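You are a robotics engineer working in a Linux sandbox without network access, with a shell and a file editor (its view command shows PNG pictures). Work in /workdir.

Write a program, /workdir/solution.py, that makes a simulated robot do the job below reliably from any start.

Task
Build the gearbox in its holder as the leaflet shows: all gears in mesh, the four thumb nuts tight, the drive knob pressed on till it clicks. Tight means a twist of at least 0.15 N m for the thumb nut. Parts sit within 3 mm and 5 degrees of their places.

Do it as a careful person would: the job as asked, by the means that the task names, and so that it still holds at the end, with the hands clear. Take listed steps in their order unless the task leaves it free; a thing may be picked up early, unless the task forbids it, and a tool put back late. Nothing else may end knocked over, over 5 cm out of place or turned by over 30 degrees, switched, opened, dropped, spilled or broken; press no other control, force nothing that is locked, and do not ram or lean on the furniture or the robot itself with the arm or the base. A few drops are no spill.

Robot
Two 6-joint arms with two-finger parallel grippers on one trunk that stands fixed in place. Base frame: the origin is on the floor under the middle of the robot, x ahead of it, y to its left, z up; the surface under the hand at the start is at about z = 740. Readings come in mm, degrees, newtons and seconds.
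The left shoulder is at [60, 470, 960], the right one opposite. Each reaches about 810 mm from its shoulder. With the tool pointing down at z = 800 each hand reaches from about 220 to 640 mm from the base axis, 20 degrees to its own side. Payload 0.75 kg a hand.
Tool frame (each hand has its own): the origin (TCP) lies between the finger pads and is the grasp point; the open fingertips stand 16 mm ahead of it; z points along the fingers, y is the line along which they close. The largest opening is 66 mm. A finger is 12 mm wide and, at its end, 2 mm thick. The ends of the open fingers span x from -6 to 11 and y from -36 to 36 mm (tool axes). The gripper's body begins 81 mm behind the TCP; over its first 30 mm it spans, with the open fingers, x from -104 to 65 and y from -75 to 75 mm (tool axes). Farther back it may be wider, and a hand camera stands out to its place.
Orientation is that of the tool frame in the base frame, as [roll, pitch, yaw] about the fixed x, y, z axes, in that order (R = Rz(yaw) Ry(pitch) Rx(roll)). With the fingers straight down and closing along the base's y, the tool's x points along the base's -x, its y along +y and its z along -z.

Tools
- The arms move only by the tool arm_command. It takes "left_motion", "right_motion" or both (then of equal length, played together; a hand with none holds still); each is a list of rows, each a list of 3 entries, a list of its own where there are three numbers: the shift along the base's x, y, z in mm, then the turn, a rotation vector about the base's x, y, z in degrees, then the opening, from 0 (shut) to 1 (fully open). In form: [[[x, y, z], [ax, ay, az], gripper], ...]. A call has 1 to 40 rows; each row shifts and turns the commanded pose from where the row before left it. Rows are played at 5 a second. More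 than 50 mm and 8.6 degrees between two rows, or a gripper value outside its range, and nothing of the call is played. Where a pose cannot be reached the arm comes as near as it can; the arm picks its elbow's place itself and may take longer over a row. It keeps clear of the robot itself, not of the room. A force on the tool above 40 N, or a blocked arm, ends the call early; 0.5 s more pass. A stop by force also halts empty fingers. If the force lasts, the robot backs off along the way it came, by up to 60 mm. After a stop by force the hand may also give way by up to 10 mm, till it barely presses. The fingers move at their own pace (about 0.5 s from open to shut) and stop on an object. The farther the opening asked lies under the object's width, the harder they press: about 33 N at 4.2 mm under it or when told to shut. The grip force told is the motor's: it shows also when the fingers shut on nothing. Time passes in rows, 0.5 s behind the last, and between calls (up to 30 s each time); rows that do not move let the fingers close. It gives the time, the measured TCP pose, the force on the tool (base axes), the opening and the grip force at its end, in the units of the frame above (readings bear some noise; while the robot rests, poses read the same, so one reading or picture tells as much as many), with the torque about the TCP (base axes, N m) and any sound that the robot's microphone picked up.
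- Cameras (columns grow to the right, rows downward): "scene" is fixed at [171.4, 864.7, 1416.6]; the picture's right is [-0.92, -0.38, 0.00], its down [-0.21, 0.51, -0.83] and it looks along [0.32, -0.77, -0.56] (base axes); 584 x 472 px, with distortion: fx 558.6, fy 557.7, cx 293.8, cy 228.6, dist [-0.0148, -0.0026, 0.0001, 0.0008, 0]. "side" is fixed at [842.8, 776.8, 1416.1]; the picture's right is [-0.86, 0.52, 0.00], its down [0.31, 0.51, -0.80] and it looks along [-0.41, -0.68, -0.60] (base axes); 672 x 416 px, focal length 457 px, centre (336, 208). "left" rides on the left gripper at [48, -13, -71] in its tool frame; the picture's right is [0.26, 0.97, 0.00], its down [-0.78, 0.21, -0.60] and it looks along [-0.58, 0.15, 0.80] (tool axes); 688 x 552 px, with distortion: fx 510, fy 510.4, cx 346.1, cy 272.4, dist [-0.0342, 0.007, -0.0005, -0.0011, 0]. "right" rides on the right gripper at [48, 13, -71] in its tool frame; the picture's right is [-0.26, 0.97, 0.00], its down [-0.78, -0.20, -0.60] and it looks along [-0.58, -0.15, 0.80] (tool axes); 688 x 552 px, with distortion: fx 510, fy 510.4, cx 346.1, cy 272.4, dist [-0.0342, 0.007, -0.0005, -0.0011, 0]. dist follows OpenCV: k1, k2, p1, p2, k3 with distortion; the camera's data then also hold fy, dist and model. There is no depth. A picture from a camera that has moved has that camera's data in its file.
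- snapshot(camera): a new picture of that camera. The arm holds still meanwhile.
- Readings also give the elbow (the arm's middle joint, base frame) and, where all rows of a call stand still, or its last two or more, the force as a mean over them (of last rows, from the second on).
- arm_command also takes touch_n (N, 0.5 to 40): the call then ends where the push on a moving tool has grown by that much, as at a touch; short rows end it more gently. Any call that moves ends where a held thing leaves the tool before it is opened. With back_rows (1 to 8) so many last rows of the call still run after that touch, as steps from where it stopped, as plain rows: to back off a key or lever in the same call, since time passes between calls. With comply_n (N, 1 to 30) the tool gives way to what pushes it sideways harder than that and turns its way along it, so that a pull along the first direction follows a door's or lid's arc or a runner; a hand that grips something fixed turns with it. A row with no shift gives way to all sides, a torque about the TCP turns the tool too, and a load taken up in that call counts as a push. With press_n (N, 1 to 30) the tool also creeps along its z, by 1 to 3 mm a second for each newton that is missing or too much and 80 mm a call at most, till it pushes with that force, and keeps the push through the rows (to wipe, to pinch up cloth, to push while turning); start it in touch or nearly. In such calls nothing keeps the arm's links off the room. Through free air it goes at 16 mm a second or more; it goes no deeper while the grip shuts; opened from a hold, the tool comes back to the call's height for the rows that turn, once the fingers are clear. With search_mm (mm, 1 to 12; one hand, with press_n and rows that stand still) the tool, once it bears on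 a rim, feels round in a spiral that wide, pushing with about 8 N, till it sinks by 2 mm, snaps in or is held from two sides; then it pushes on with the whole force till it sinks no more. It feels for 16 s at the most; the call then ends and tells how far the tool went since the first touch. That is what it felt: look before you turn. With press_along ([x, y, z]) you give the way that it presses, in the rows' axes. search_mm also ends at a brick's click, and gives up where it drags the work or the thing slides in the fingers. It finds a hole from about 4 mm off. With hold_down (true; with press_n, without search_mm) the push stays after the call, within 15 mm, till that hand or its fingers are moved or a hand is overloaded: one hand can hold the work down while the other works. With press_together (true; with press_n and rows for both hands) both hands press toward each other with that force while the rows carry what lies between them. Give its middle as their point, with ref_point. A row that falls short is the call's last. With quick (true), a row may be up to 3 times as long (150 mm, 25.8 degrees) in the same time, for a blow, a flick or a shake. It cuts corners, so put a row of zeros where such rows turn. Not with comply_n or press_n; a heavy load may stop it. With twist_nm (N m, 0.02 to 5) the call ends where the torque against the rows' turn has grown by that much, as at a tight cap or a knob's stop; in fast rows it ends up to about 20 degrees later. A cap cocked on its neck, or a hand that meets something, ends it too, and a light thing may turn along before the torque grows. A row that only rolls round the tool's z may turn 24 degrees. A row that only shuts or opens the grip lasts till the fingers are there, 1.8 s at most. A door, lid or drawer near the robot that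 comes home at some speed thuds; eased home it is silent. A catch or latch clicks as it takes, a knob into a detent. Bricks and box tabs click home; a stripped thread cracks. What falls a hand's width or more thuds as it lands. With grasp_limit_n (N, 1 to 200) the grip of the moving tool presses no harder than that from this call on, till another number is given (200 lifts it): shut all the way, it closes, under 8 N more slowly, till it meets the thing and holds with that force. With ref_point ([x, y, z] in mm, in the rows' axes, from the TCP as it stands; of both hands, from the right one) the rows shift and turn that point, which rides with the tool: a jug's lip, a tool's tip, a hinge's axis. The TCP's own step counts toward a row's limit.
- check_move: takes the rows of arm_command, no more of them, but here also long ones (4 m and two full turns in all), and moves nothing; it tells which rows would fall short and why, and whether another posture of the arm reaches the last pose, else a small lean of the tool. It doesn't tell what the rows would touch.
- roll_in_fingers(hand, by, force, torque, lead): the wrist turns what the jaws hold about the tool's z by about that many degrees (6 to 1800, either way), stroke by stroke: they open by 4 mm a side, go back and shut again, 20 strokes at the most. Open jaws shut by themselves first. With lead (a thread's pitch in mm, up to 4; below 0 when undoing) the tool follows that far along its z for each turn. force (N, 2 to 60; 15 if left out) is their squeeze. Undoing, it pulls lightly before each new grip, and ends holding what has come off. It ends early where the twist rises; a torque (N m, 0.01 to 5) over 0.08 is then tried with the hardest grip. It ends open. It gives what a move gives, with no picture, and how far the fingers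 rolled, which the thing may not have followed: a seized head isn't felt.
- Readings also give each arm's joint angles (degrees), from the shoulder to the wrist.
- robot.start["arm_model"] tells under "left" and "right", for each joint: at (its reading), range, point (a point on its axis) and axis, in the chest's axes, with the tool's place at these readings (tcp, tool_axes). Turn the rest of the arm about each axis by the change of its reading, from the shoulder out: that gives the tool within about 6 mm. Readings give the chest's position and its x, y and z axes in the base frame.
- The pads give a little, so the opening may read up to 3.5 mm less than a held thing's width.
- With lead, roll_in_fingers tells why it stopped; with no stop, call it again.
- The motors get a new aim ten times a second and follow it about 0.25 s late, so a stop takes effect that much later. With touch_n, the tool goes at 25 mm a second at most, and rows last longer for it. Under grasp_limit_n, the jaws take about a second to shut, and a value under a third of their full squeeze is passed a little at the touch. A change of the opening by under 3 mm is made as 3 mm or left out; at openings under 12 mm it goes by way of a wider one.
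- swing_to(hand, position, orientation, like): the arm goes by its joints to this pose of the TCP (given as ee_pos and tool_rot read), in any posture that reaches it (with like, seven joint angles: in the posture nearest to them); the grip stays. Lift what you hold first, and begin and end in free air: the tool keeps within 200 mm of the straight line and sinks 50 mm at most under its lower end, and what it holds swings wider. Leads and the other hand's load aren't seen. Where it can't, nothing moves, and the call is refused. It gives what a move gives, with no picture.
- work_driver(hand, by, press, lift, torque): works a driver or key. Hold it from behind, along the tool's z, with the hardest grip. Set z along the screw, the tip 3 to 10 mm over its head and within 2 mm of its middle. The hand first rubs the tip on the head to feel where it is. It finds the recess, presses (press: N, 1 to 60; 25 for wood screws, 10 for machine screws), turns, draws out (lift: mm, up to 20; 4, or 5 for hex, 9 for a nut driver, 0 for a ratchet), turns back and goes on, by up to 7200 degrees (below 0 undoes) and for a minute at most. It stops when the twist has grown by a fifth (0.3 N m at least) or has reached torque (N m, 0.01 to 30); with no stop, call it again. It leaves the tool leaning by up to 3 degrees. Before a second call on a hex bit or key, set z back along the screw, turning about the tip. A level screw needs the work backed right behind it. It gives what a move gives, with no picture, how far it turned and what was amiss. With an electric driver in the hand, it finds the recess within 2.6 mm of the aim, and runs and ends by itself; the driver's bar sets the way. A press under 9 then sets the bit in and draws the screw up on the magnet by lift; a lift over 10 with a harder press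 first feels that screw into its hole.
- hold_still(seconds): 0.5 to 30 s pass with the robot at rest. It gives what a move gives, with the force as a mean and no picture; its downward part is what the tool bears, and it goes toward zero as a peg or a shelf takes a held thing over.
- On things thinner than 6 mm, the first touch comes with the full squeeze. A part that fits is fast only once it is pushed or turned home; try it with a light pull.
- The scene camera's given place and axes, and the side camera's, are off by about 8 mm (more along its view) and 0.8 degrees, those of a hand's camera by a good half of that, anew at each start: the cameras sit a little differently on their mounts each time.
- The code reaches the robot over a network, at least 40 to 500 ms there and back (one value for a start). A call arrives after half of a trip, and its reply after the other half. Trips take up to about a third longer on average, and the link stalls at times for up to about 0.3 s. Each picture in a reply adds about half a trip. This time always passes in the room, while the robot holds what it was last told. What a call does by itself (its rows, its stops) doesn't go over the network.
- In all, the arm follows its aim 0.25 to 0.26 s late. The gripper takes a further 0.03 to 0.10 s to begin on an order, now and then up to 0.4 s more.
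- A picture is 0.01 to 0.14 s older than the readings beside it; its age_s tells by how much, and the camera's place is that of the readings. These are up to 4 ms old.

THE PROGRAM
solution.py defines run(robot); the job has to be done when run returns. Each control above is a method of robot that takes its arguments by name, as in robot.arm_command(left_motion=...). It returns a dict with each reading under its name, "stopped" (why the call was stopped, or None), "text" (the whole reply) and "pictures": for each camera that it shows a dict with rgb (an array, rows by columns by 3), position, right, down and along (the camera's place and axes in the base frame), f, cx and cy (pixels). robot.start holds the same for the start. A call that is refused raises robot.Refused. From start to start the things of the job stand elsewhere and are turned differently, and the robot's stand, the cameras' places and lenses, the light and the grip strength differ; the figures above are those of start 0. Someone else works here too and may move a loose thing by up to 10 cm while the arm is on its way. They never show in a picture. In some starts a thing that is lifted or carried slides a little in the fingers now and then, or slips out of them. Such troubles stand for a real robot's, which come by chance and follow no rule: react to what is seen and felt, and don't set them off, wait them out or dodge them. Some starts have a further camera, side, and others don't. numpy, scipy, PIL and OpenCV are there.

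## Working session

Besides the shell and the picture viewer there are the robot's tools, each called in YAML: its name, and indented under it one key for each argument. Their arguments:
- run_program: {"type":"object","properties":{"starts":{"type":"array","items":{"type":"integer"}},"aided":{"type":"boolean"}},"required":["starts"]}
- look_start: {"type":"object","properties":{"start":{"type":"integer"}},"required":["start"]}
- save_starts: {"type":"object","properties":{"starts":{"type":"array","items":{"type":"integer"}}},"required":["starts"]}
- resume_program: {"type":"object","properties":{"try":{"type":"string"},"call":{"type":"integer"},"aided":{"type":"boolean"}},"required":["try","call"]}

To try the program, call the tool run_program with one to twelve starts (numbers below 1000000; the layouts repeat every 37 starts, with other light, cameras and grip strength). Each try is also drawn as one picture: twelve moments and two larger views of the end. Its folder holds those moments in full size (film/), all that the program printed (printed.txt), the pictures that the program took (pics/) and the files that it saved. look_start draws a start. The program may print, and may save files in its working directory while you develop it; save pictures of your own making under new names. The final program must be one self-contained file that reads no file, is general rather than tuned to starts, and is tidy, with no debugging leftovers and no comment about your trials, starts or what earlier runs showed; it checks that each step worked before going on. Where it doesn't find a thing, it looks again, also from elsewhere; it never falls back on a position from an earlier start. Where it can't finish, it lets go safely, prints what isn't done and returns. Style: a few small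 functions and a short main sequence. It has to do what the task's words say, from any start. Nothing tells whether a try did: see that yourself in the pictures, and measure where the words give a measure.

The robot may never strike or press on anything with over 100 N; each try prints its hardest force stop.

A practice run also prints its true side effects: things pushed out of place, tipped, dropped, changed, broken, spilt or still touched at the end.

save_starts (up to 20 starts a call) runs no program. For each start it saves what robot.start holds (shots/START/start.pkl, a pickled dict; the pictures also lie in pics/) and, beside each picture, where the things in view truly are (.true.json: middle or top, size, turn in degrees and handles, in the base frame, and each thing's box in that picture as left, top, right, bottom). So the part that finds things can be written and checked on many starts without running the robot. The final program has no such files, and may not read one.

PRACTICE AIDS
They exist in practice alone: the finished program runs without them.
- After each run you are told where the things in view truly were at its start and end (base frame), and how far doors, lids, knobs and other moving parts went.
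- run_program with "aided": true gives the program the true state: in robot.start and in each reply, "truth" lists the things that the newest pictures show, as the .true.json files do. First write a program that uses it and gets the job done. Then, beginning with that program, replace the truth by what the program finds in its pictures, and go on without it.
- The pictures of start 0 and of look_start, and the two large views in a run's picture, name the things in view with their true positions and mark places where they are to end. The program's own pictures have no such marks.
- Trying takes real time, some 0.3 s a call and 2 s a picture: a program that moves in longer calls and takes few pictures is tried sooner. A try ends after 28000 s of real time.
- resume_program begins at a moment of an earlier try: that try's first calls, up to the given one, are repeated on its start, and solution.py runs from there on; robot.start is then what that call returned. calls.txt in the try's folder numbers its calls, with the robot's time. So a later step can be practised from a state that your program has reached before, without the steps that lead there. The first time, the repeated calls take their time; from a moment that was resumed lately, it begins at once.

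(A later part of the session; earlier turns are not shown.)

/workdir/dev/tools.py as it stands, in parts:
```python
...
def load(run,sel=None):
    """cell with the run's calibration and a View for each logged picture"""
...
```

```bash
cd /workdir/runs; for s in 1 2 3 5 6 7 14 27; do echo "--- $s"; grep -E '^(==|Not done|[a-z ]+: |missing)|stuck|!!' 021_start$s/printed.txt | grep -v 'stops so far' | sed -e 's/ cpu.*//; s/call //' | cut -c1-150 | tr '\n' '|' ; echo; done
```

```text
--- 1
== survey: 91 t 138|== output carrier 1: 112 t 196|== ring gear 1: 149 t 252|  stuck at 11.6|== planet gear 1: 187 t 311|  stuck at 19.8|== planet gear 2: 222 t 359|== planet gear 3: 247 t 399|middle carrier: it is not where it was|== setback 1: 251 t 408|== middle carrier 1: 276 t 443|== ring gear 2: 310 t 492|  stuck at 11.7|== planet gear 4: 347 t 548|== planet gear 5: 374 t 589|planet gear: the right arm stopped in row 6 (right hand): the force on the tool passed its limit at 40 N (the readings are from after the stop); the c|== setback 2: 385 t 610|planet gear: it is not in the fingers|== setback 3: 402 t 635|Not done: the right arm stopped in row 2 (right hand): the force on the tool passed its limit at 40 N (the readings are from after the stop); the comm|
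--- 2
== survey: 91 t 155|== output carrier 1: 117 t 221|== ring gear 1: 150 t 275|== planet gear 1: 172 t 314|== planet gear 2: 198 t 359|== planet gear 3: 247 t 450|== middle carrier 1: 268 t 483|== ring gear 2: 296 t 531|  stuck at 12.1|== planet gear 4: 349 t 625|== planet gear 5: 390 t 703|== planet gear 6: 430 t 770|  stuck at 12.4|  stuck at 12.4|  stuck at 12.3|  stuck at 12.3|  stuck at 12.3|sun gear: it does not go in|== setback 1: 479 t 848|  stuck at 11.7|== sun gear 1: 520 t 913|== cover 1: 551 t 959|  stuck at 19.3|== ball bearing 1: 592 t 1023|== thumb nut 1: 616 t 1070|== down 1: 652 t 1148|== thumb nut 2: 673 t 1193|== down 2: 709 t 1271|== thumb nut 3: 730 t 1313|== down 3: 783 t 1410|== thumb nut 4: 803 t 1456|== down 4: 839 t 1533|Not done: a thumb nut does not get tight.|== end 1 setbacks; down 4|
--- 3
== survey: 91 t 142|== output carrier 1: 115 t 206|== ring gear 1: 149 t 258|  stuck at 15.4|  stuck at 19.8|  stuck at 19.3|== planet gear 1: 205 t 342|== planet gear 2: 231 t 386|planet gear: it is not in the fingers|== setback 1: 256 t 438|== planet gear 3: 281 t 476|== middle carrier 1: 301 t 507|== ring gear 2: 331 t 554|== planet gear 4: 359 t 599|== planet gear 5: 386 t 640|  stuck at 11.5|  stuck at 12.0|  stuck at 12.1|  stuck at 42.5|== planet gear 6: 448 t 732|  stuck at 13.1|  stuck at 12.3|  stuck at 13.0|  stuck at 12.1|  stuck at 12.8|sun gear: it does not go in|== setback 2: 503 t 813|== sun gear 1: 533 t 858|== cover 1: 565 t 906|== ball bearing 1: 591 t 944|== thumb nut 1: 613 t 981|== down 1: 673 t 1108|== thumb nut 2: 710 t 1179|== down 2: 770 t 1306|Not done: no way was found to take the thumb nut to its place.|== end 2 setbacks; down 2|
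--- 5
missing 17|== survey: 215 t 402|== output carrier 1: 239 t 449|== ring gear 1: 274 t 515|== planet gear 1: 301 t 568|== planet gear 2: 324 t 611|== planet gear 3: 349 t 663|  stuck at 11.9|  stuck at 11.8|  stuck at 9.1|  stuck at 11.8|  stuck at 11.1|middle carrier: it does not go in|== setback 1: 415 t 784|== middle carrier 1: 446 t 840|== ring gear 2: 475 t 893|== planet gear 4: 502 t 942|planet gear: it is not in the fingers|== setback 2: 510 t 962|== planet gear 5: 538 t 1011|  stuck at 11.5|  stuck at 11.5|  stuck at 12.3|planet gear: it lies badly in the fingers|== setback 3: 577 t 1082|  stuck at 11.6|  stuck at 11.7|planet gear: it lies badly in the fingers|== setback 4: 616 t 1154|  stuck at 11.2|== planet gear 6: 655 t 1227|  stuck at 12.8|  stuck at 12.8|  stuck at 12.2|  stuck at 12.1|  stuck at 12.3|sun gear: it does not go in|== setback 5: 707 t 1327|  stuck at 12.7|  stuck at 12.7|  stuck at 11.9|  stuck at 12.4|  stuck at 12.6|sun gear: it does not go in|== setback 6: 763 t 1430|  stuck at 12.2|== sun gear 1: 798 t 1492|== cover 1: 828 t 1548|== ball bearing 1: 857 t 1601|  stuck at 2.6|== thumb nut 1: 910 t 1702|== down 1: 974 t 1855|== thumb nut 2: 999 t 1902|== down 2: 1059 t 2047|  stuck at 2.4|  stuck at 2.7|  stuck at 2.5|  stuck at 2.5|  stuck at 2.5|thumb nut: it does not go in|== setback 7: 1112 t 2146|Not done: dev budget.|  !! 1114 ['heard: thud'] ['heard', 'pictures']|== end 7 setbacks; down 2|
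--- 6
== survey: 91 t 151|== output carrier 1: 113 t 201|== ring gear 1: 163 t 287|== planet gear 1: 189 t 332|== planet gear 2: 215 t 378|== planet gear 3: 241 t 422|  stuck at 10.8|  stuck at 8.0|middle carrier: it lies badly in the fingers|== setback 1: 279 t 480|== middle carrier 1: 311 t 532|== ring gear 2: 341 t 582|== planet gear 4: 365 t 625|  stuck at 12.4|== planet gear 5: 408 t 693|== planet gear 6: 431 t 730|  stuck at 12.2|  stuck at 12.2|  stuck at 12.0|== sun gear 1: 483 t 810|== cover 1: 512 t 857|== ball bearing 1: 533 t 890|thumb nut: it is not in the fingers|== setback 2: 539 t 903|== thumb nut 1: 567 t 949|== down 1: 640 t 1104|  stuck at 2.3|== thumb nut 2: 673 t 1163|== down 2: 789 t 1387|  stuck at 2.5|  stuck at 2.2|  stuck at 2.4|  stuck at 2.4|  stuck at 2.2|thumb nut: it does not go in|== setback 3: 845 t 1477|== thumb nut 3: 876 t 1529|== down 3: 992 t 1746|== thumb nut 4: 1013 t 1784|== down 4: 1090 t 1947|Not done: a thumb nut does not get tight.|== end 3 setbacks; down 4|
--- 7
missing 17|== survey: 215 t 410|Not done: no output carrier can be found.|== end 0 setbacks; survey|
--- 14
== survey: 91 t 169|== output carrier 1: 112 t 231|== ring gear 1: 148 t 297|== planet gear 1: 171 t 340|  stuck at 18.8|== planet gear 2: 201 t 392|== planet gear 3: 228 t 442|  stuck at 11.4|  stuck at 10.7|== middle carrier 1: 271 t 515|== ring gear 2: 298 t 565|  stuck at 19.2|== planet gear 4: 336 t 628|== planet gear 5: 381 t 717|planet gear: it is not in the fingers|== setback 1: 406 t 773|== planet gear 6: 432 t 817|  stuck at 12.8|  stuck at 12.5|  stuck at 12.1|  stuck at 12.6|  stuck at 12.4|sun gear: it does not go in|== setback 2: 492 t 918|  stuck at 12.2|  stuck at 21.0|  stuck at 20.7|  stuck at 12.4|  stuck at 12.2|sun gear: it does not go in|==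 setback 3: 543 t 1008|== sun gear 1: 570 t 1056|  !! 579 ['stopped in row 6 (right hand): the held thing left the tool; the commanded pose is now the measured one'] ['pictures']|cover: the right arm stopped in row 6 (right hand): the held thing left the tool; the commanded pose is now the measured one|== setback 4: 579 t 1078|Not done: it is not in the fingers.|== end 4 setbacks; sun gear 1|
--- 27
== survey: 91 t 158|== output carrier 1: 113 t 213|== ring gear 1: 149 t 271|  stuck at 10.2|== planet gear 1: 185 t 334|== planet gear 2: 213 t 385|== planet gear 3: 257 t 468|  stuck at 11.7|== middle carrier 1: 291 t 519|== ring gear 2: 324 t 574|== planet gear 4: 351 t 622|== planet gear 5: 374 t 661|== planet gear 6: 396 t 698|  stuck at 12.3|== sun gear 1: 426 t 751|== cover 1: 456 t 800|== ball bearing 1: 482 t 843|== thumb nut 1: 503 t 889|== down 1: 530 t 946|== thumb nut 2: 569 t 1035|== down 2: 600 t 1104|  !! 630 ['heard: thud'] ['heard', 'pictures']|== setback 1: 639 t 1173|== setback 2: 793 t 1413|  !! 807 ['heard: thud'] ['heard', 'pictures']|thumb nut: it is not where it was|== setback 3: 812 t 1461|  stuck at 3.7|  stuck at 3.4|  stuck at 4.1|  stuck at 3.8|  stuck at 3.4|thumb nut: it does not go in|== setback 4: 866 t 1548|thumb nut: it cannot be made out in the fingers|== setback 5: 883 t 1578|thumb nut: it cannot be made out in the fingers|== setback 6: 902 t 1614|thumb nut: it cannot be made out in the fingers|== setback 7: 919 t 1646|Not done: dev budget.|== end 7 setbacks; down 2|
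```

```bash
cd /workdir/runs; ls -la --time-style=full-iso 021_start2 021_start5 | head -50; for s in 1 2 3 5 6 7 14 27; do stat -c '%n %y' 021_start$s/printed.txt 021_start$s/film.png; grep '==' 021_start$s/printed.txt | tail -2 | head -1; done; du -sh /workdir/runs; df -h /workdir | tail -1
```

```text
021_start2:
total 23328
drwxr-xr-x  4 agent agent     4096 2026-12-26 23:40:23.446279809 +0000 .
drwxr-xr-x 37 agent agent     4096 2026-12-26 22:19:49.142496912 +0000 ..
-rw-r--r--  1 agent agent    22954 1970-01-01 00:00:00.000000000 +0000 calls.txt
drwxr-xr-x  2 agent agent     4096 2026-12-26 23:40:23.318279815 +0000 film
-rw-r--r--  1 agent agent  1088047 1970-01-01 00:00:00.000000000 +0000 film.png
-rw-r--r--  1 agent agent 22305054 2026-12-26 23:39:24.554282454 +0000 log.pkl
-rw-r--r--  1 agent agent   275455 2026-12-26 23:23:06.070967578 +0000 marks.pkl
drwxr-xr-x  2 agent agent    12288 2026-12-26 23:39:24.495470031 +0000 pics
-rw-r--r--  1 agent agent    76474 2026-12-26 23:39:31.478282143 +0000 printed.txt
-rw-r--r--  1 agent agent    81803 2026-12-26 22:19:48.554419747 +0000 solution.py

021_start5:
total 34424
drwxr-xr-x  4 agent agent     4096 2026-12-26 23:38:31.058284856 +0000 .
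drwxr-xr-x 37 agent agent     4096 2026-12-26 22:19:49.142496912 +0000 ..
-rw-r--r--  1 agent agent    26694 1970-01-01 00:00:00.000000000 +0000 calls.txt
drwxr-xr-x  2 agent agent     4096 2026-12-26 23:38:30.942284861 +0000 film
-rw-r--r--  1 agent agent  1188293 1970-01-01 00:00:00.000000000 +0000 film.png
-rw-r--r--  1 agent agent 33510633 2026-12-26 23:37:27.522287710 +0000 log.pkl
-rw-r--r--  1 agent agent   300134 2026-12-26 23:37:19.998870667 +0000 marks.pkl
drwxr-xr-x  2 agent agent    20480 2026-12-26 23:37:27.465163396 +0000 pics
-rw-r--r--  1 agent agent    86614 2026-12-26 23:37:35.730287341 +0000 printed.txt
-rw-r--r--  1 agent agent    81803 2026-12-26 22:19:07.828389421 +0000 solution.py
021_start1/printed.txt 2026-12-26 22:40:26.426441347 +0000
021_start1/film.png 1970-01-01 00:00:00.000000000 +0000
== setback 3: call 402 t 635 cpu 62 real 1188
021_start2/printed.txt 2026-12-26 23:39:31.478282143 +0000
021_start2/film.png 1970-01-01 00:00:00.000000000 +0000
== down 4: call 839 t 1533 cpu 93 real 3796
021_start3/printed.txt 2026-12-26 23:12:08.682355919 +0000
021_start3/film.png 1970-01-01 00:00:00.000000000 +0000
== down 2: call 770 t 1306 cpu 87 real 3160
021_start5/printed.txt 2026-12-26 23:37:35.730287341 +0000
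021_start5/film.png 1970-01-01 00:00:00.000000000 +0000
== setback 7: call 1112 t 2146 cpu 90 real 4691
021_start6/printed.txt 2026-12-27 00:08:36.666341066 +0000
021_start6/film.png 1970-01-01 00:00:00.000000000 +0000
== down 4: call 1090 t 1947 cpu 87 real 5560
021_start7/printed.txt 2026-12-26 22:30:30.158468125 +0000
021_start7/film.png 1970-01-01 00:00:00.000000000 +0000
== survey: call 215 t 410 cpu 32 real 665
021_start14/printed.txt 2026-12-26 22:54:22.450403802 +0000
021_start14/film.png 1970-01-01 00:00:00.000000000 +0000
== setback 4: call 579 t 1078 cpu 71 real 2052
021_start27/printed.txt 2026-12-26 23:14:38.458349193 +0000
021_start27/film.png 1970-01-01 00:00:00.000000000 +0000
== setback 7: call 919 t 1646 cpu 104 real 3269
2.2G	/workdir/runs
/dev/vda        252G  4.1G   78G   5% /
```

```bash
cd /workdir/runs; awk '/planet gear 5:/{f=1} f' 021_start1/printed.txt | cut -c1-220 | grep -v 'stops so far: 1, the hardest at 40 N.\] ' | head -60
```

```text
== planet gear 5: call 374 t 589 cpu 60 real 1130
   move [-0.02 -0.02  0.32  0.08 -0.29  0.19] [-1. -1.  1.  1. -1. -0.] [-1.2  -0.02 -1.12] F -4.0
  [pic 82 call 376 t 594]
  see planet gear [-0.51 -2.29  0.65 -0.04 -0.01  0.24] share 0.86 seen 1.00
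  grip right merit -11.0 lean 25 swing -34 [ 312.39 -410.68  740.66]
   move [ 0.04 -0.09 -0.04 -0.9   0.17  1.07] [ 1.  1. -0. -1.  1.  1.] [ 1.61 -0.58  0.34] F 2.9
   move [-0.22 -0.27  0.38  0.9  -0.04 -0.71] [ 0.  1. -0. -1.  0.  1.] [-0.11  0.7   0.8 ] F 0.5
   line [-1.57 -0.15] [-0.04  0.23 -0.26] h 6.6 F 0.5
   line [ 3.06 -3.01] [-13.82  -6.21  -0.93] h 16.4 F -1.5
   line [ 25.56 -96.26] [-19.83 -16.68  -8.1 ] h 1.6 F 1.0
   line [ -7.76 -71.74] [-17.29  -6.4   -7.63] h 31.3 F -3.4
   line [ -0.02 -65.94] [-14.4   -7.35  -7.19] h 13.4 F 2.1
   line [  0.95 -70.92] [-15.25  -8.26  -7.86] h 13.5 F 0.7
   line [  0.8  -71.93] [-15.73  -8.4   -7.26] h 13.6 F 0.3
  !! 385 ['stops so far: 1, the hardest at 40 N', 'stopped in row 6 (right hand): the force on the tool passed its limit at 40 N (the readings are from after the stop); the commanded pose is now the measured one'] ['stop
planet gear: the right arm stopped in row 6 (right hand): the force on the tool passed its limit at 40 N (the readings are from after the stop); the commanded pose is now the measured one
== setback 2: call 385 t 610 cpu 61 real 1155
   move [  -3.51    0.15   -0.59 -171.48  100.02  156.23] [ 0.  0. -0.  1.  1. -1.] [-68.83   4.63 -11.15] F -4.2
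  [pic 83 call 389 t 614]
   move [  -2.47    1.25   -1.2  -170.27   73.14  154.67] [-1.  1. -1. -0.  1. -1.] [-67.88   0.92 -14.54] F 0.5
  [pic 84 call 391 t 617]
  see planet gear [ 0.02 -0.14  0.06 -0.02  0.01  0.18] share 0.86 seen 0.19
  grip right merit -11.0 lean 25 swing -34 [ 311.15 -410.28  740.68]
   move [  -7.27   -7.02    3.85 -160.17   43.8   139.42] [ 1.  1.  1. -1.  1.  1.] [-9.6  39.5  11.43] F 3.0
   move [  -7.18   -7.2     4.59 -172.3    44.32  150.11] [-1. -1.  1.  1. -1. -1.] [-4.36 34.1  14.65] F -5.9
   line [-43.39  -9.57] [-6.48  9.71 13.47] h -2.8 F -5.9
   line [-35.88  15.64] [-0.95 13.93 14.08] h 11.9 F -0.4
   line [-32.17  14.22] [-1.48 14.14 13.1 ] h 10.7 F -6.1
   line [-32.48  14.36] [-1.71 14.22 13.3 ] h 11.4 F -5.3
   line [-32.37  14.42] [-1.72 14.24 13.29] h 11.5 F -4.9
   line [-32.36  14.61] [-1.7  14.25 13.24] h 11.7 F -5.5
   line [-32.28  14.53] [-1.76 14.24 13.32] h 11.7 F -4.2
   line [-32.3   14.57] [-1.77 14.23 13.32] h 11.8 F -4.0
  at pick [-58.31  32.81  25.86   1.68 -26.38  30.15] F 3.5
planet gear: it is not in the fingers
== setback 3: call 402 t 635 cpu 62 real 1188
   move [  -2.65    1.51   -1.23 -171.24  100.44  156.76] [ 1. -1. -1. -1.  1. -1.] [-68.46   0.44 -13.98] F -4.8
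  [pic 85 call 404 t 640]
   move [ -10.52   -9.88   -4.53 -176.33  105.3   118.52] [ 1. -1.  0. -1.  1. -1.] [-144.89  -47.62    1.91] F -1.8
  [pic 86 call 406 t 642]
   move [ -13.15  -26.22   18.47 -147.73  133.14  103.56] [ 1. -0. -1.  1.  1.  1.] [-104.5   114.15   16.65] F -5.4
  [pic 87 call 408 t 646]
   move [ -19.67  -11.02    1.83 -147.62  123.99   94.65] [-1. -1. -1. -1.  1. -1.] [-139.62   67.15   12.37] F 0.5
   move [-0.14  0.37 -0.26 -0.02  0.05 -0.07] [ 1.  1. -1. -0.  1. -0.] [1.51 0.71 0.01] F -2.3
  [pic 88 call 413 t 656]
   move [-0.18  0.53 -0.72 -0.15  0.42 -0.24] [-1.  1. -1.  0. -1.  0.] [ 1.64  1.51 -0.24] F -3.2
  [pic 89 call 415 t 658]
   move [ 0.02 -0.25  0.68 -0.23 -0.32  0.1 ] [-1.  0. -1.  0.  0. -0.] [-1.22  0.19 -1.64] F -2.8
  [pic 90 call 417 t 660]
   move [-0.22 -0.02 -0.16  0.   -0.1   0.1 ] [-1. -1.  1. -0.  1. -0.] [0.61 0.99 0.9 ] F 0.7
  [pic 91 call 419 t 663]
   move [ 0.06  0.1   0.03 -0.15  0.12  0.15] [-1.  1. -1.  0. -1. -0.] [-0.25  0.05 -0.86] F -2.6
  [pic 92 call 421 t 665]
   move [-0.11 -0.05  0.43 -0.08 -0.31 -0.  ] [-1. -1.  1. -0.  1. -0.] [ 0.05  0.81 -1.96] F -0.8
  [pic 93 call 423 t 668]
   move [ 0.36 -0.47  0.87 -0.15 -0.21  0.02] [-1.  1. -1.  0. -1.  0.] [-2.48 -2.29 -1.01] F -1.9
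  [pic 94 call 425 t 670]
   move [-0.02 -0.09  0.24 -0.11 -0.26  0.  ] [-1. -1.  1. -0.  1. -0.] [ 0.15  0.51 -0.61] F 0.2
  [pic 95 call 427 t 672]
   move [-0.24 -0.3   0.18 -0.   -0.18  0.09] [-1. -1.  1. -0. -1. -0.] [-0.73  1.16  0.22] F 1.0
```

```bash
cd /workdir/dev; cat tools.py | head -90; cat v8.py
```

```text
from vis import *
import pickle
from scipy.optimize import least_squares
def campose(p):
    R=np.array([p['right'],p['down'],p['along']]).T
    U,_,V=np.linalg.svd(R); return frame(p['position'],U@V)
def toolpose(rd,h): return frame(rd[h+'_ee_pos'],Rotation.from_euler('xyz',rd[h+'_tool_rot'],degrees=True).as_matrix())
def draw(pic,items,scale=2,crop=True,pad=25,others=(),flip=True,gain=1.3):
    im=cv2.resize(np.clip(pic.rgb*float(gain),0,255).astype(np.uint8),None,fx=scale,fy=scale,interpolation=cv2.INTER_CUBIC); A=[]
    for k,(sh,T) in enumerate(items):
        _,P,uv,n=pic.outline(sh,T,[it for j,it in enumerate(items) if j!=k]+list(others))
        if not len(uv): continue
        off,st=pic.find_edges(uv,n,2); A.append(uv)
        for (u,v),o,s in zip(uv,off,st):
            cv2.circle(im,(int(((u+.5)*scale-.5)*16),int(((v+.5)*scale-.5)*16)),14,(0,255,0) if abs(o)<1 and s>2.5 else (255,0,255),-1,cv2.LINE_AA,4)
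    if crop and A:
        A=np.vstack(A); a=np.maximum(A.min(0)-pad,0)*scale; b=(A.max(0)+pad)*scale
        im=im[int(a[1]):int(b[1]),int(a[0]):int(b[0])]
    return np.ascontiguousarray(im[::-1,::-1] if flip else im)
def montage(ims,name,cols=3,cell=(520,420),labels=None):
    rows=(len(ims)+cols-1)//cols; W=np.zeros((rows*cell[1],cols*cell[0],3),np.uint8)
    for i,im in enumerate(ims):
        s=min(cell[0]/im.shape[1],cell[1]/im.shape[0]); im=cv2.resize(im,None,fx=s,fy=s,interpolation=cv2.INTER_AREA if s<1 else cv2.INTER_CUBIC)[:cell[1],:cell[0]].copy()
        if labels: cv2.putText(im,str(labels[i]),(3,16),0,.5,(255,255,255),1,cv2.LINE_AA)
        W[(i//cols)*cell[1]:(i//cols)*cell[1]+im.shape[0],(i%cols)*cell[0]:(i%cols)*cell[0]+im.shape[1]]=im
    cv2.imwrite('/workdir/pics/'+name+'.png',W[...,::-1])
def fitshape(make,par,free,views,reaches=(4,3,2,2),spread=(20,20,20,5,5,5),verbose=True):
    """views: list of [pic,T,others]; Gauss-Newton over shape parameters and poses"""
    par=dict(par)
    for reach in reaches:
        sh=make(**par); S=[make(**{**par,k:par[k]+.01}) for k in free]; n=len(free)
        H=np.eye(n)/4.; b=np.zeros(n); keep=[]
        for v in views:
            pic,T,oth=v
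            T,share,_=pic.fit(sh,T,spread,oth,(reach,)); v[1]=T
            idx,P,uv,nr=pic.outline(sh,T,oth)
            if len(idx)<12: continue
            off,st=pic.find_edges(uv,nr,reach); w=np.clip((st-1.5)/5,0,1)/(1+(off/(.25*reach+.1))**2)
            eye=inv(T)[:3,3]
            Js=np.array([((pic.project(apply(T,s.samples(eye)[0][idx]))-uv)*nr).sum(1)/.01 for s in S]).T
            Jp=np.array([((pic.project(apply(T@untwist(e*.01),P))-uv)*nr).sum(1)/.01 for e in np.eye(6)]).T
            A=Jp.T@(Jp*w[:,None])+np.diag(1/np.square(spread)); B=Jp.T@(Js*w[:,None]); r=Jp.T@(w*off)
            H+=Js.T@(Js*w[:,None])-B.T@np.linalg.solve(A,B); b+=Js.T@(w*off)-B.T@np.linalg.solve(A,r); keep.append((v,A,B,r,share))
        d=np.linalg.solve(H,b)
        for k,x in zip(free,d): par[k]+=x
        for v,A,B,r,_ in keep: v[1]=v[1]@untwist(np.linalg.solve(A,r-B@d))
    if verbose: print({k:f'{par[k]:.2f}±{s:.2f}' for k,s in zip(free,np.sqrt(np.diag(np.linalg.inv(H))))},'share',np.round([k[4] for k in keep],2) if len(keep)<16 else np.round(np.percentile([k[4] for k in keep],[0,25,50,100]),2))
    return par

def load(run,sel=None):
    """cell with the run's calibration and a View for each logged picture"""
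    import cell as C
    D=pickle.load(open(f'/workdir/runs/{run}/log.pkl','rb'))
    class Rb: start=pickle.load(open('/workdir/shots/0/start.pkl','rb'))
    c=C.Cell(Rb); c.holder=D['holder']; A={a.name:a for a in c.arms}
    for h,e in D['cal'].items(): A[h].set_errors(np.r_[e[0],e[1],np.zeros(5)] if len(e)==2 else e)
    if run in('011_start0','011_start21'):
        x=pickle.load(open('k5.pkl','rb'))[run[-1]=='1']; A['left'].set_errors(x[4:21]); A['right'].set_errors(x[22:39]); c.holder=shift(*x[:3])@turn(z=x[3])
    V=[]
    for i,l in enumerate(D['log']):
        if sel is not None and i not in sel: V.append(None); continue
        if l['pic']['rgb'].ndim<3: l['pic']['rgb']=cv2.imdecode(l['pic']['rgb'],1)
        a=A[l['cam']]; a.q=l['q']; a.width=l['width']; a.look=lambda l=l:l['pic']
        v=C.View(a); v.tag=l['tag']; v.log=l; V.append(v)
    return c,V,D
np.set_printoptions(suppress=True,precision=2,linewidth=170)
def show(v,gain=1.3): return np.clip(v.rgb[::-1,::-1]*gain,0,255).astype(np.uint8)

def shape_of(d):
    s=Shape(); s.__dict__.update(d); return s
def calls(run):
    """per call: hand, aims (true command, joints) of its rows, q before, q after, reply, options"""
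    import cell as C
    c,_,D=load(run,[]); A={a.name:a for a in c.arms}; cmd={}; out=[]; last={}
    for n,k,kw,r in D['trace']:
        if k=='swing_to':
            h=kw['hand']; cmd[h]=frame(kw['position'],Rotation.from_euler('xyz',kw['orientation'],degrees=True).as_matrix()); rows=[[[0,0,0],[0,0,0],0]]
        elif k=='arm_command': h='left' if 'left_motion' in kw else 'right'; rows=kw[h+'_motion']
        else: continue
        a=A[h]; aims=[]
        if h in cmd:
            for p,w,g in rows:
                cmd[h]=frame(cmd[h][:3,3]+np.round(p,1),(turn(*np.round(w,2))@cmd[h])[:3,:3]); aims.append(C.solve_joints(inv(shift(*a.shoulder))@cmd[h])[0])
        a.read(r)
        if aims: out.append(dict(n=n,hand=h,kind=k,aims=np.array(aims),q0=last.get(h,a.q),q=a.q,r=r,kw=kw,arm=a))
        last[h]=a.q
        if r['stopped']: cmd.pop(h,None)
    return out
from tools import *
from cell import *
import sys
sel=list(eval(sys.argv[2])); c,V,D=load(sys.argv[1],sel)
ims=[];lab=[]; pad=int(sys.argv[3]) if len(sys.argv)>3 else 70
for i in sel:
    v=V[i]; F=[(shape_of(s),T) for s,T in v.log.get('fits',[])]
    if len(sys.argv)>4: F=F[:int(sys.argv[4])]
    ims.append(draw(v,F,3,pad=pad,others=[v.fingers]) if F else show(v)); lab.append(f"{i} {v.tag} c{v.log['call']}")
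n=len(ims); cols=1 if n==1 else 2 if n<=4 else 3 if n<=9 else 4
montage(ims,'a',cols,(1400//cols,1120//cols) if n>1 else (900,720),lab)
```

```bash
cd /workdir/dev; cat > j1.py <<'E'
import sys,pickle,numpy as np
np.set_printoptions(suppress=True,precision=1,linewidth=200)
L=pickle.load(open(f'/workdir/runs/{sys.argv[1]}/log.pkl','rb'))
for c,k,kw,r in L['trace']:
    if int(sys.argv[2])<=c<=int(sys.argv[3]):
        h=kw.get('hand') or ('left' if 'left_motion' in kw else 'right')
        print(c,k[:5],h[0],len(kw.get(h+'_motion',[])),r['time'],np.array(r[h+'_joint angles'])[[0,1,3,4,5,6]],r[h+'_ee_pos'],r[h+'_contact_force'],r[h+'_moment'],r[h+'_width'],r[h+'_grip_force'],r['stopped'] or '')
E
python3 j1.py 021_start1 375 392
```

```text
375 arm_c r 20 594.5 [ 17.6  -6.8 145.9   3.5  42.6   0.9] [261.8, -397.3, 838.8] [6.0, 2.8, -4.0] [0.03, -0.06, 0.03] 65.6 0.0 
377 arm_c r 10 597.6 [ 27.6   4.5 154.4 -73.6  14.1 118.8] [301.5, -396.8, 789.0] [-3.9, -2.2, 2.9] [0.19, 0.01, -0.02] 28.6 0.0 
378 arm_c r 5 599.2 [ 27.6   9.3 154.4 -94.4  14.  140.6] [303.6, -396.7, 773.6] [0.5, -0.1, 0.5] [0.15, 0.07, 0.03] 28.6 0.1 
379 arm_c r 4 600.5 [ 12.9   4.3 154.5 -93.5  -5.4 129.5] [310.4, -393.9, 788.8] [1.1, 1.4, -1.5] [-0.15, -0.03, -0.07] 28.6 0.1 
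380 arm_c r 5 602.1 [  27.3    5.9  156.  -123.8  -14.8  168.5] [232.8, -332.8, 774.8] [2.4, 0.2, 1.0] [-0.07, -0.18, 0.01] 28.6 0.1 
381 arm_c r 5 604.1 [ 27.4   1.4 155.6 -25.3  -7.8  70.7] [307.1, -329.1, 809.9] [3.7, 0.6, -3.4] [-0.16, 0.08, 0.0] 28.6 0.0 
382 arm_c r 4 605.8 [ 28.1   4.5 155.5  67.   -5.4 -22.1] [297.8, -362.8, 788.5] [-3.0, -3.1, 2.1] [0.07, 0.1, 0.03] 28.6 0.1 
383 arm_c r 6 606.8 [ 28.1   4.3 155.5  80.7  -4.  -36.1] [292.7, -361.3, 787.0] [-1.5, -1.2, 0.7] [-0.15, -0.07, -0.03] 28.6 0.1 
384 arm_c r 6 607.5 [ 28.1   4.3 155.5  82.3  -3.7 -37. ] [292.2, -360.6, 786.9] [-1.6, -0.3, 0.3] [-0.11, -0.12, -0.11] 28.6 0.1 
385 arm_c r 8 609.5 [ 28.3  12.2 154.  118.1 -25.8 -73.7] [269.6, -444.9, 765.0] [-1.3, 0.6, 9.2] [0.44, -0.01, 0.07] 28.3 0.2 stopped in row 6 (right hand): the force on the tool passed its limit at 40 N (the readings are from after the stop); the commanded pose is now the measured one
386 swing r 0 610.3 [ 28.2  12.2 153.9 118.5 -25.9 -74.1] [269.5, -444.9, 765.1] [-2.1, -0.8, 6.3] [0.39, 0.0, 0.08] 28.4 0.0 
387 arm_c r 7 612.2 [  28.1  -18.2  147.9  157.1  -44.9 -119.5] [279.4, -414.7, 881.5] [-0.3, 0.1, -6.0] [0.06, -0.13, 0.02] 28.6 0.0 
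388 arm_c r 9 613.8 [  24.5  -22.6  148.6  175.4  -44.1 -151.4] [262.2, -390.0, 887.1] [4.0, 2.9, -4.2] [0.02, -0.12, -0.01] 65.6 0.1 
390 arm_c r 9 616.9 [  19.7   -8.2  147.3  174.   -30.3 -153.8] [298.4, -396.0, 842.6] [-5.2, -1.0, 0.5] [0.07, -0.12, 0.03] 65.6 0.2 
392 arm_c r 9 619.7 [ 35.1  11.4 150.7  85.6 -29.3 -19.3] [337.6, -394.0, 793.7] [2.1, 0.4, 3.0] [0.14, 0.11, 0.09] 28.6 0.1 
```

```bash
cd /workdir/runs; awk '/planet gear 6:/{f=1} /sun gear 1:/{f=0} f' 021_start2/printed.txt | grep -v '   move' | cut -c1-170
```

```text
== planet gear 6: call 430 t 770 cpu 67 real 1347
  [pic 89 call 432 t 774]
  see sun gear [-0.42 -0.01 -0.22 -0.    0.02  0.02] share 0.82 seen 1.00
  grip left merit -4.7 lean 8 swing 1 [594.17 296.16 739.69]
   line [ 0.32 -0.46] [-0.03  0.08  0.02] h 7.4 F 1.4
  at pick [ 1.06  0.71  1.31 -0.12  0.14  0.14] F 0.9
  [pic 90 call 438 t 784]
  in hand [ 0.62 -0.09 -0.09 -0.25 -0.07  0.01] share 0.72 7 width 6.5
  [pic 91 call 441 t 789]
  in hand [-0.26 -0.08  0.33  0.2  -0.13 -0.17] share 0.76 7 width 6.5
  casing [-0.42  1.01  0.35  0.03 -0.01  0.02] share 0.59 352
  core [ 0.27  0.07 -0.44  0.03 -0.04  0.31] [  -0.74    0.85   18.16   -0.06   -0.05 -177.09] share 0.82 191
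   line [ 0.49 -0.66] [-0.28 -0.18  0.34] h 7.4 F 0.3
   line [-1.25  0.33] [ 0.01  0.03 -0.2 ] h 7.8 F -1.8
   line [0.67 0.53] [-0.26 -0.3  -0.01] h 8.0 F 0.1
   line [-1.15 -1.31] [-0.04 -0.01 -0.25] h 8.1 F -2.3
   line [1.13 0.02] [-0.31 -0.45 -0.25] h 8.2 F -1.5
   line [ 0.03 -0.66] [-0.31 -0.18  0.01] h 8.5 F -0.2
   sink 7.5 [ 0.75  0.55 12.63  0.18  0.08 -0.01] F 0.3  
   sink 4.5 [ 1.3   0.34 12.22  0.2   0.12 -0.01] F 3.1  
   sink 3.0 [ 1.81 -0.01 12.02  0.09  0.09  0.06] F 5.2  {'shake': 1}
  stuck at 12.4
  [pic 92 call 452 t 805]
  in hand [-0.12 -0.02  0.15  0.32 -0.21 -0.15] share 0.80 7 width 6.5
  casing [-0.82  0.4   0.46  0.03  0.01  0.03] share 0.63 322
  core [ 0.04 -0.28 -0.57  0.04 -0.02 -0.72] [  -0.8     1.13   18.03   -0.02   -0.07 -177.82] share 0.72 160
   line [-0.21 -0.4 ] [-0.16  0.18 -0.08] h 7.3 F 1.0
   sink 6.3 [ 0.11  0.41 12.5   0.18 -0.12  0.09] F 1.5  
   sink 4.4 [ 0.58  0.51 12.17  0.09 -0.13  0.04] F 4.4  
   sink 3.0 [ 1.58 -0.5  11.96 -0.03 -0.13  0.09] F 7.2  {'shake': 1}
  stuck at 12.4
  [pic 93 call 458 t 814]
  in hand [ 0.08  0.01 -0.03 -0.03 -0.22  0.01] share 0.75 7 width 6.5
  casing [-0.91  0.16  0.28  0.02 -0.    0.03] share 0.58 325
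  core [-0.08  0.04 -0.52 -0.02  0.   -0.26] [  -0.71    1.1    18.08    0.01    0.03 -178.08] share 0.83 151
   line [0.33 0.01] [-0.14 -0.12  0.11] h 5.1 F 1.7
   sink 4.1 [-0.41  0.06 12.39  0.15  0.11 -0.18] F 1.6  
   sink 4.3 [-0.01 -0.18 12.18  0.13  0.07 -0.19] F 5.1  
   sink 3.0 [ 1.59 -0.98 12.04 -0.05 -0.08 -0.25] F 9.6  {'shake': 1}
  stuck at 12.3
  [pic 94 call 464 t 824]
  in hand [-0.04  0.02  0.08  0.32 -0.29 -0.01] share 0.78 7 width 6.5
  casing [-0.88  0.39  0.49  0.04 -0.    0.02] share 0.56 320
  core [ 0.84 -0.26  0.09 -0.02  0.05  0.84] [  -1.56    1.33   18.69    0.08    0.03 -177.24] share 0.83 162
   line [0.11 0.08] [-0.04  0.02  0.07] h 7.3 F -1.1
   sink 6.3 [-0.15 -0.35 12.89  0.01 -0.02 -0.08] F 2.1  
   sink 4.5 [ 0.43 -0.47 12.49  0.02  0.04 -0.08] F 5.8  
   sink 3.0 [ 1.16 -0.94 12.27 -0.07  0.07  0.03] F 6.3  {'shake': 1}
  stuck at 12.3
  [pic 95 call 470 t 833]
  in hand [ 0.18  0.03 -0.22 -0.58  0.14  0.13] share 0.77 7 width 6.5
  casing [-0.81  0.71  0.44 -0.01  0.    0.01] share 0.60 350
  core [-0.62  0.43 -0.65 -0.04 -0.02 -1.38] [  -0.92    0.93   17.95   -0.04    0.07 -178.61] share 0.84 159
   line [-0.46  0.51] [-0.03  0.19  0.09] h 5.7 F 1.2
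   line [-0.41 -0.46] [-0.05  0.24  0.05] h 5.7 F -1.0
   line [-0.57  0.95] [-0.02  0.22  0.07] h 5.8 F -0.7
   line [ 1.83 -0.82] [-0.28 -0.26 -0.23] h 5.7 F -1.9
   line [ 0.35 -0.4 ] [-0.11  0.01 -0.04] h 6.2 F -2.0
   sink 5.2 [ 0.21  0.42 12.21  0.09 -0.04  0.05] F 1.9  
   sink 4.1 [ 0.46  0.31 11.92  0.13  0.05  0.06] F 6.4  
   sink 3.0 [ 1.17 -0.3  11.89 -0.04  0.1   0.07] F 4.2  {'shake': 1}
  stuck at 12.3
sun gear: it does not go in
== setback 1: call 479 t 848 cpu 70 real 1579
   sink 6.0 [-0.09 -0.34  3.77 -0.05  0.05 -0.07] F 4.4 g 
   sink 4.3 [ 3.23 -1.13  3.72 -0.28 -0.73 -0.08] F 7.1 g 
   sink 3.0 [ 1.34 -0.23  3.46 -0.14 -0.22  0.  ] F 6.8 g {'shake': 1}
  [pic 96 call 488 t 864]
  see sun gear [ 0.01  0.19 -0.01  0.03 -0.03 -1.22] share 0.87 seen 1.00
  grip left merit -4.0 lean 0 swing -2 [324.01  44.12 739.99]
   line [ 0.63 -0.97] [-0.28  0.   -0.09] h 6.4 F 2.7
  at pick [-0.13  0.86 -1.5  -0.16 -0.09 -0.08] F 2.2
  [pic 97 call 494 t 873]
  in hand [ 1.81 -0.11 -0.16 -0.23 -0.31  0.44] share 0.75 13 width 6.5
  [pic 98 call 497 t 879]
  in hand [-0.17 -0.02  0.33  0.03 -0.12 -0.21] share 0.81 7 width 6.5
  casing [-0.8   0.39  0.5  -0.01 -0.07  0.03] share 0.64 406
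  core [-0.15  0.15 -0.33 -0.02 -0.06  0.44] [  -0.77    0.79   18.27   -0.1     0.03 -178.18] share 0.87 202
   line [ 0.15 -0.51] [0.11 0.14 0.1 ] h 6.4 F 2.0
   line [-0.68  0.06] [0.23 0.35 0.15] h 5.9 F -0.1
   line [-0.91  0.1 ] [0.29 0.42 0.15] h 5.7 F 1.2
   line [ 1.39 -0.07] [-0.01  0.    0.13] h 5.9 F -1.6
   line [-1.38  0.03] [0.36 0.5  0.15] h 6.0 F -0.1
   line [0.32 0.09] [0.16 0.2  0.14] h 5.8 F -2.1
   sink 4.8 [-0.11  0.29 12.33 -0.03 -0.12 -0.11] F -0.2  
   sink 4.2 [ 0.39  0.16 12.02 -0.04 -0.13 -0.11] F 3.1  
   sink 3.0 [ 1.18 -0.03 11.23 -0.03 -0.06 -0.  ] F 9.8  {'shake': 1}
  stuck at 11.7
  [pic 99 call 508 t 894]
  in hand [ 0.11  0.04 -0.08  0.4  -0.72 -0.53] share 0.80 7 width 6.5
  casing [-0.87  0.16  0.5  -0.01 -0.04 -0.  ] share 0.57 392
  core [ 0.52 -0.1   0.22 -0.01 -0.01 -0.28] [  -1.29    0.87   18.82   -0.01    0.02 -178.46] share 0.83 180
   line [-0.58  0.65] [ 0.03  0.06 -0.22] h 6.7 F 2.6
   line [ 0.19 -1.01] [-0.08 -0.1   0.13] h 6.6 F 0.2
   line [-0.68  0.37] [ 0.04  0.08 -0.04] h 6.6 F 0.2
   line [0.13 0.31] [-0.1  -0.15 -0.06] h 7.4 F -0.3
   sink 6.4 [-0.12 -0.15 12.71  0.05  0.22  0.07] F 1.4  
   sink 4.5 [ 0.55 -0.21 12.24  0.17  0.44  0.01] F 4.7  
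   sink 3.0 [0.14 0.44 8.06 0.18 0.86 0.07] F 2.1  {'shake': 1}
   sink 6.0 [0.54 0.93 0.83 0.17 0.32 0.02] F 10.8 g 
  [pic 100 call 520 t 913]
  see sun gear [0.47 0.73 0.47 0.07 0.12 0.21] share 0.77 seen 0.88
  casing [-0.66  0.64  0.74 -0.04 -0.19  0.03] share 0.73 884
  core [-1.01  0.25 -0.    0.   -0.    0.  ] [ -0.54  -0.67  47.4    0.01  -0.   156.37] share 0.88 51
```

```bash
cd /workdir; cat shots/0/pics/*scene*.true.json | head -c 900; ls runs/021_start2/film; tail -5 runs/021_start2/calls.txt
```

```text
{"time_s": 0.0, "things": [{"name": "output carrier", "centre": [517.0, 428.0, 763.0], "size": [58.0, 58.0, 46.0], "yaw": 114.0, "tilt": 0, "foot_top_z": [740.0, 786.0], "box": [176, 367, 217, 408]}, {"name": "middle carrier", "centre": [524.0, 273.0, 764.0], "size": [58.0, 58.0, 49.0], "yaw": 29.0, "tilt": 0, "foot_top_z": [740.0, 789.0], "box": [224, 302, 259, 336]}, {"name": "sun gear", "centre": [545.0, -71.0, 766.0], "size": [27.0, 27.0, 52.0], "yaw": -147.0, "tilt": 0, "foot_top_z": [740.0, 792.0], "box": [300, 203, 312, 227]}, {"name": "ring gear", "centre": [414.0, 352.0, 755.0], "size": [88.0, 87.0, 30.0], "yaw": -90.0, "tilt": 0, "foot_top_z": [740.0, 770.0], "box": [246, 345, 318, 413]}, {"name": "planet gear", "centre": [535.0, -428.0, 750.0], "size": [27.0, 27.0, 21.0], "yaw": -25.0, "tilt": 0, "foot_top_z": [740.0, 761.0], "box": [355, 148, 365, 158]}, {"name": "planet gear00_0s.png
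01_51s.png
02_87s.png
03_148s.png
04_271s.png
05_424s.png
06_582s.png
07_795s.png
08_980s.png
09_1208s.png
10_1419s.png
11_1686s.png
963 1679.6 s arm_command
964 1679.8 s snapshot
965 1683.3 s arm_command
966 1684.3 s swing_to
967 1686.0 s arm_command
```

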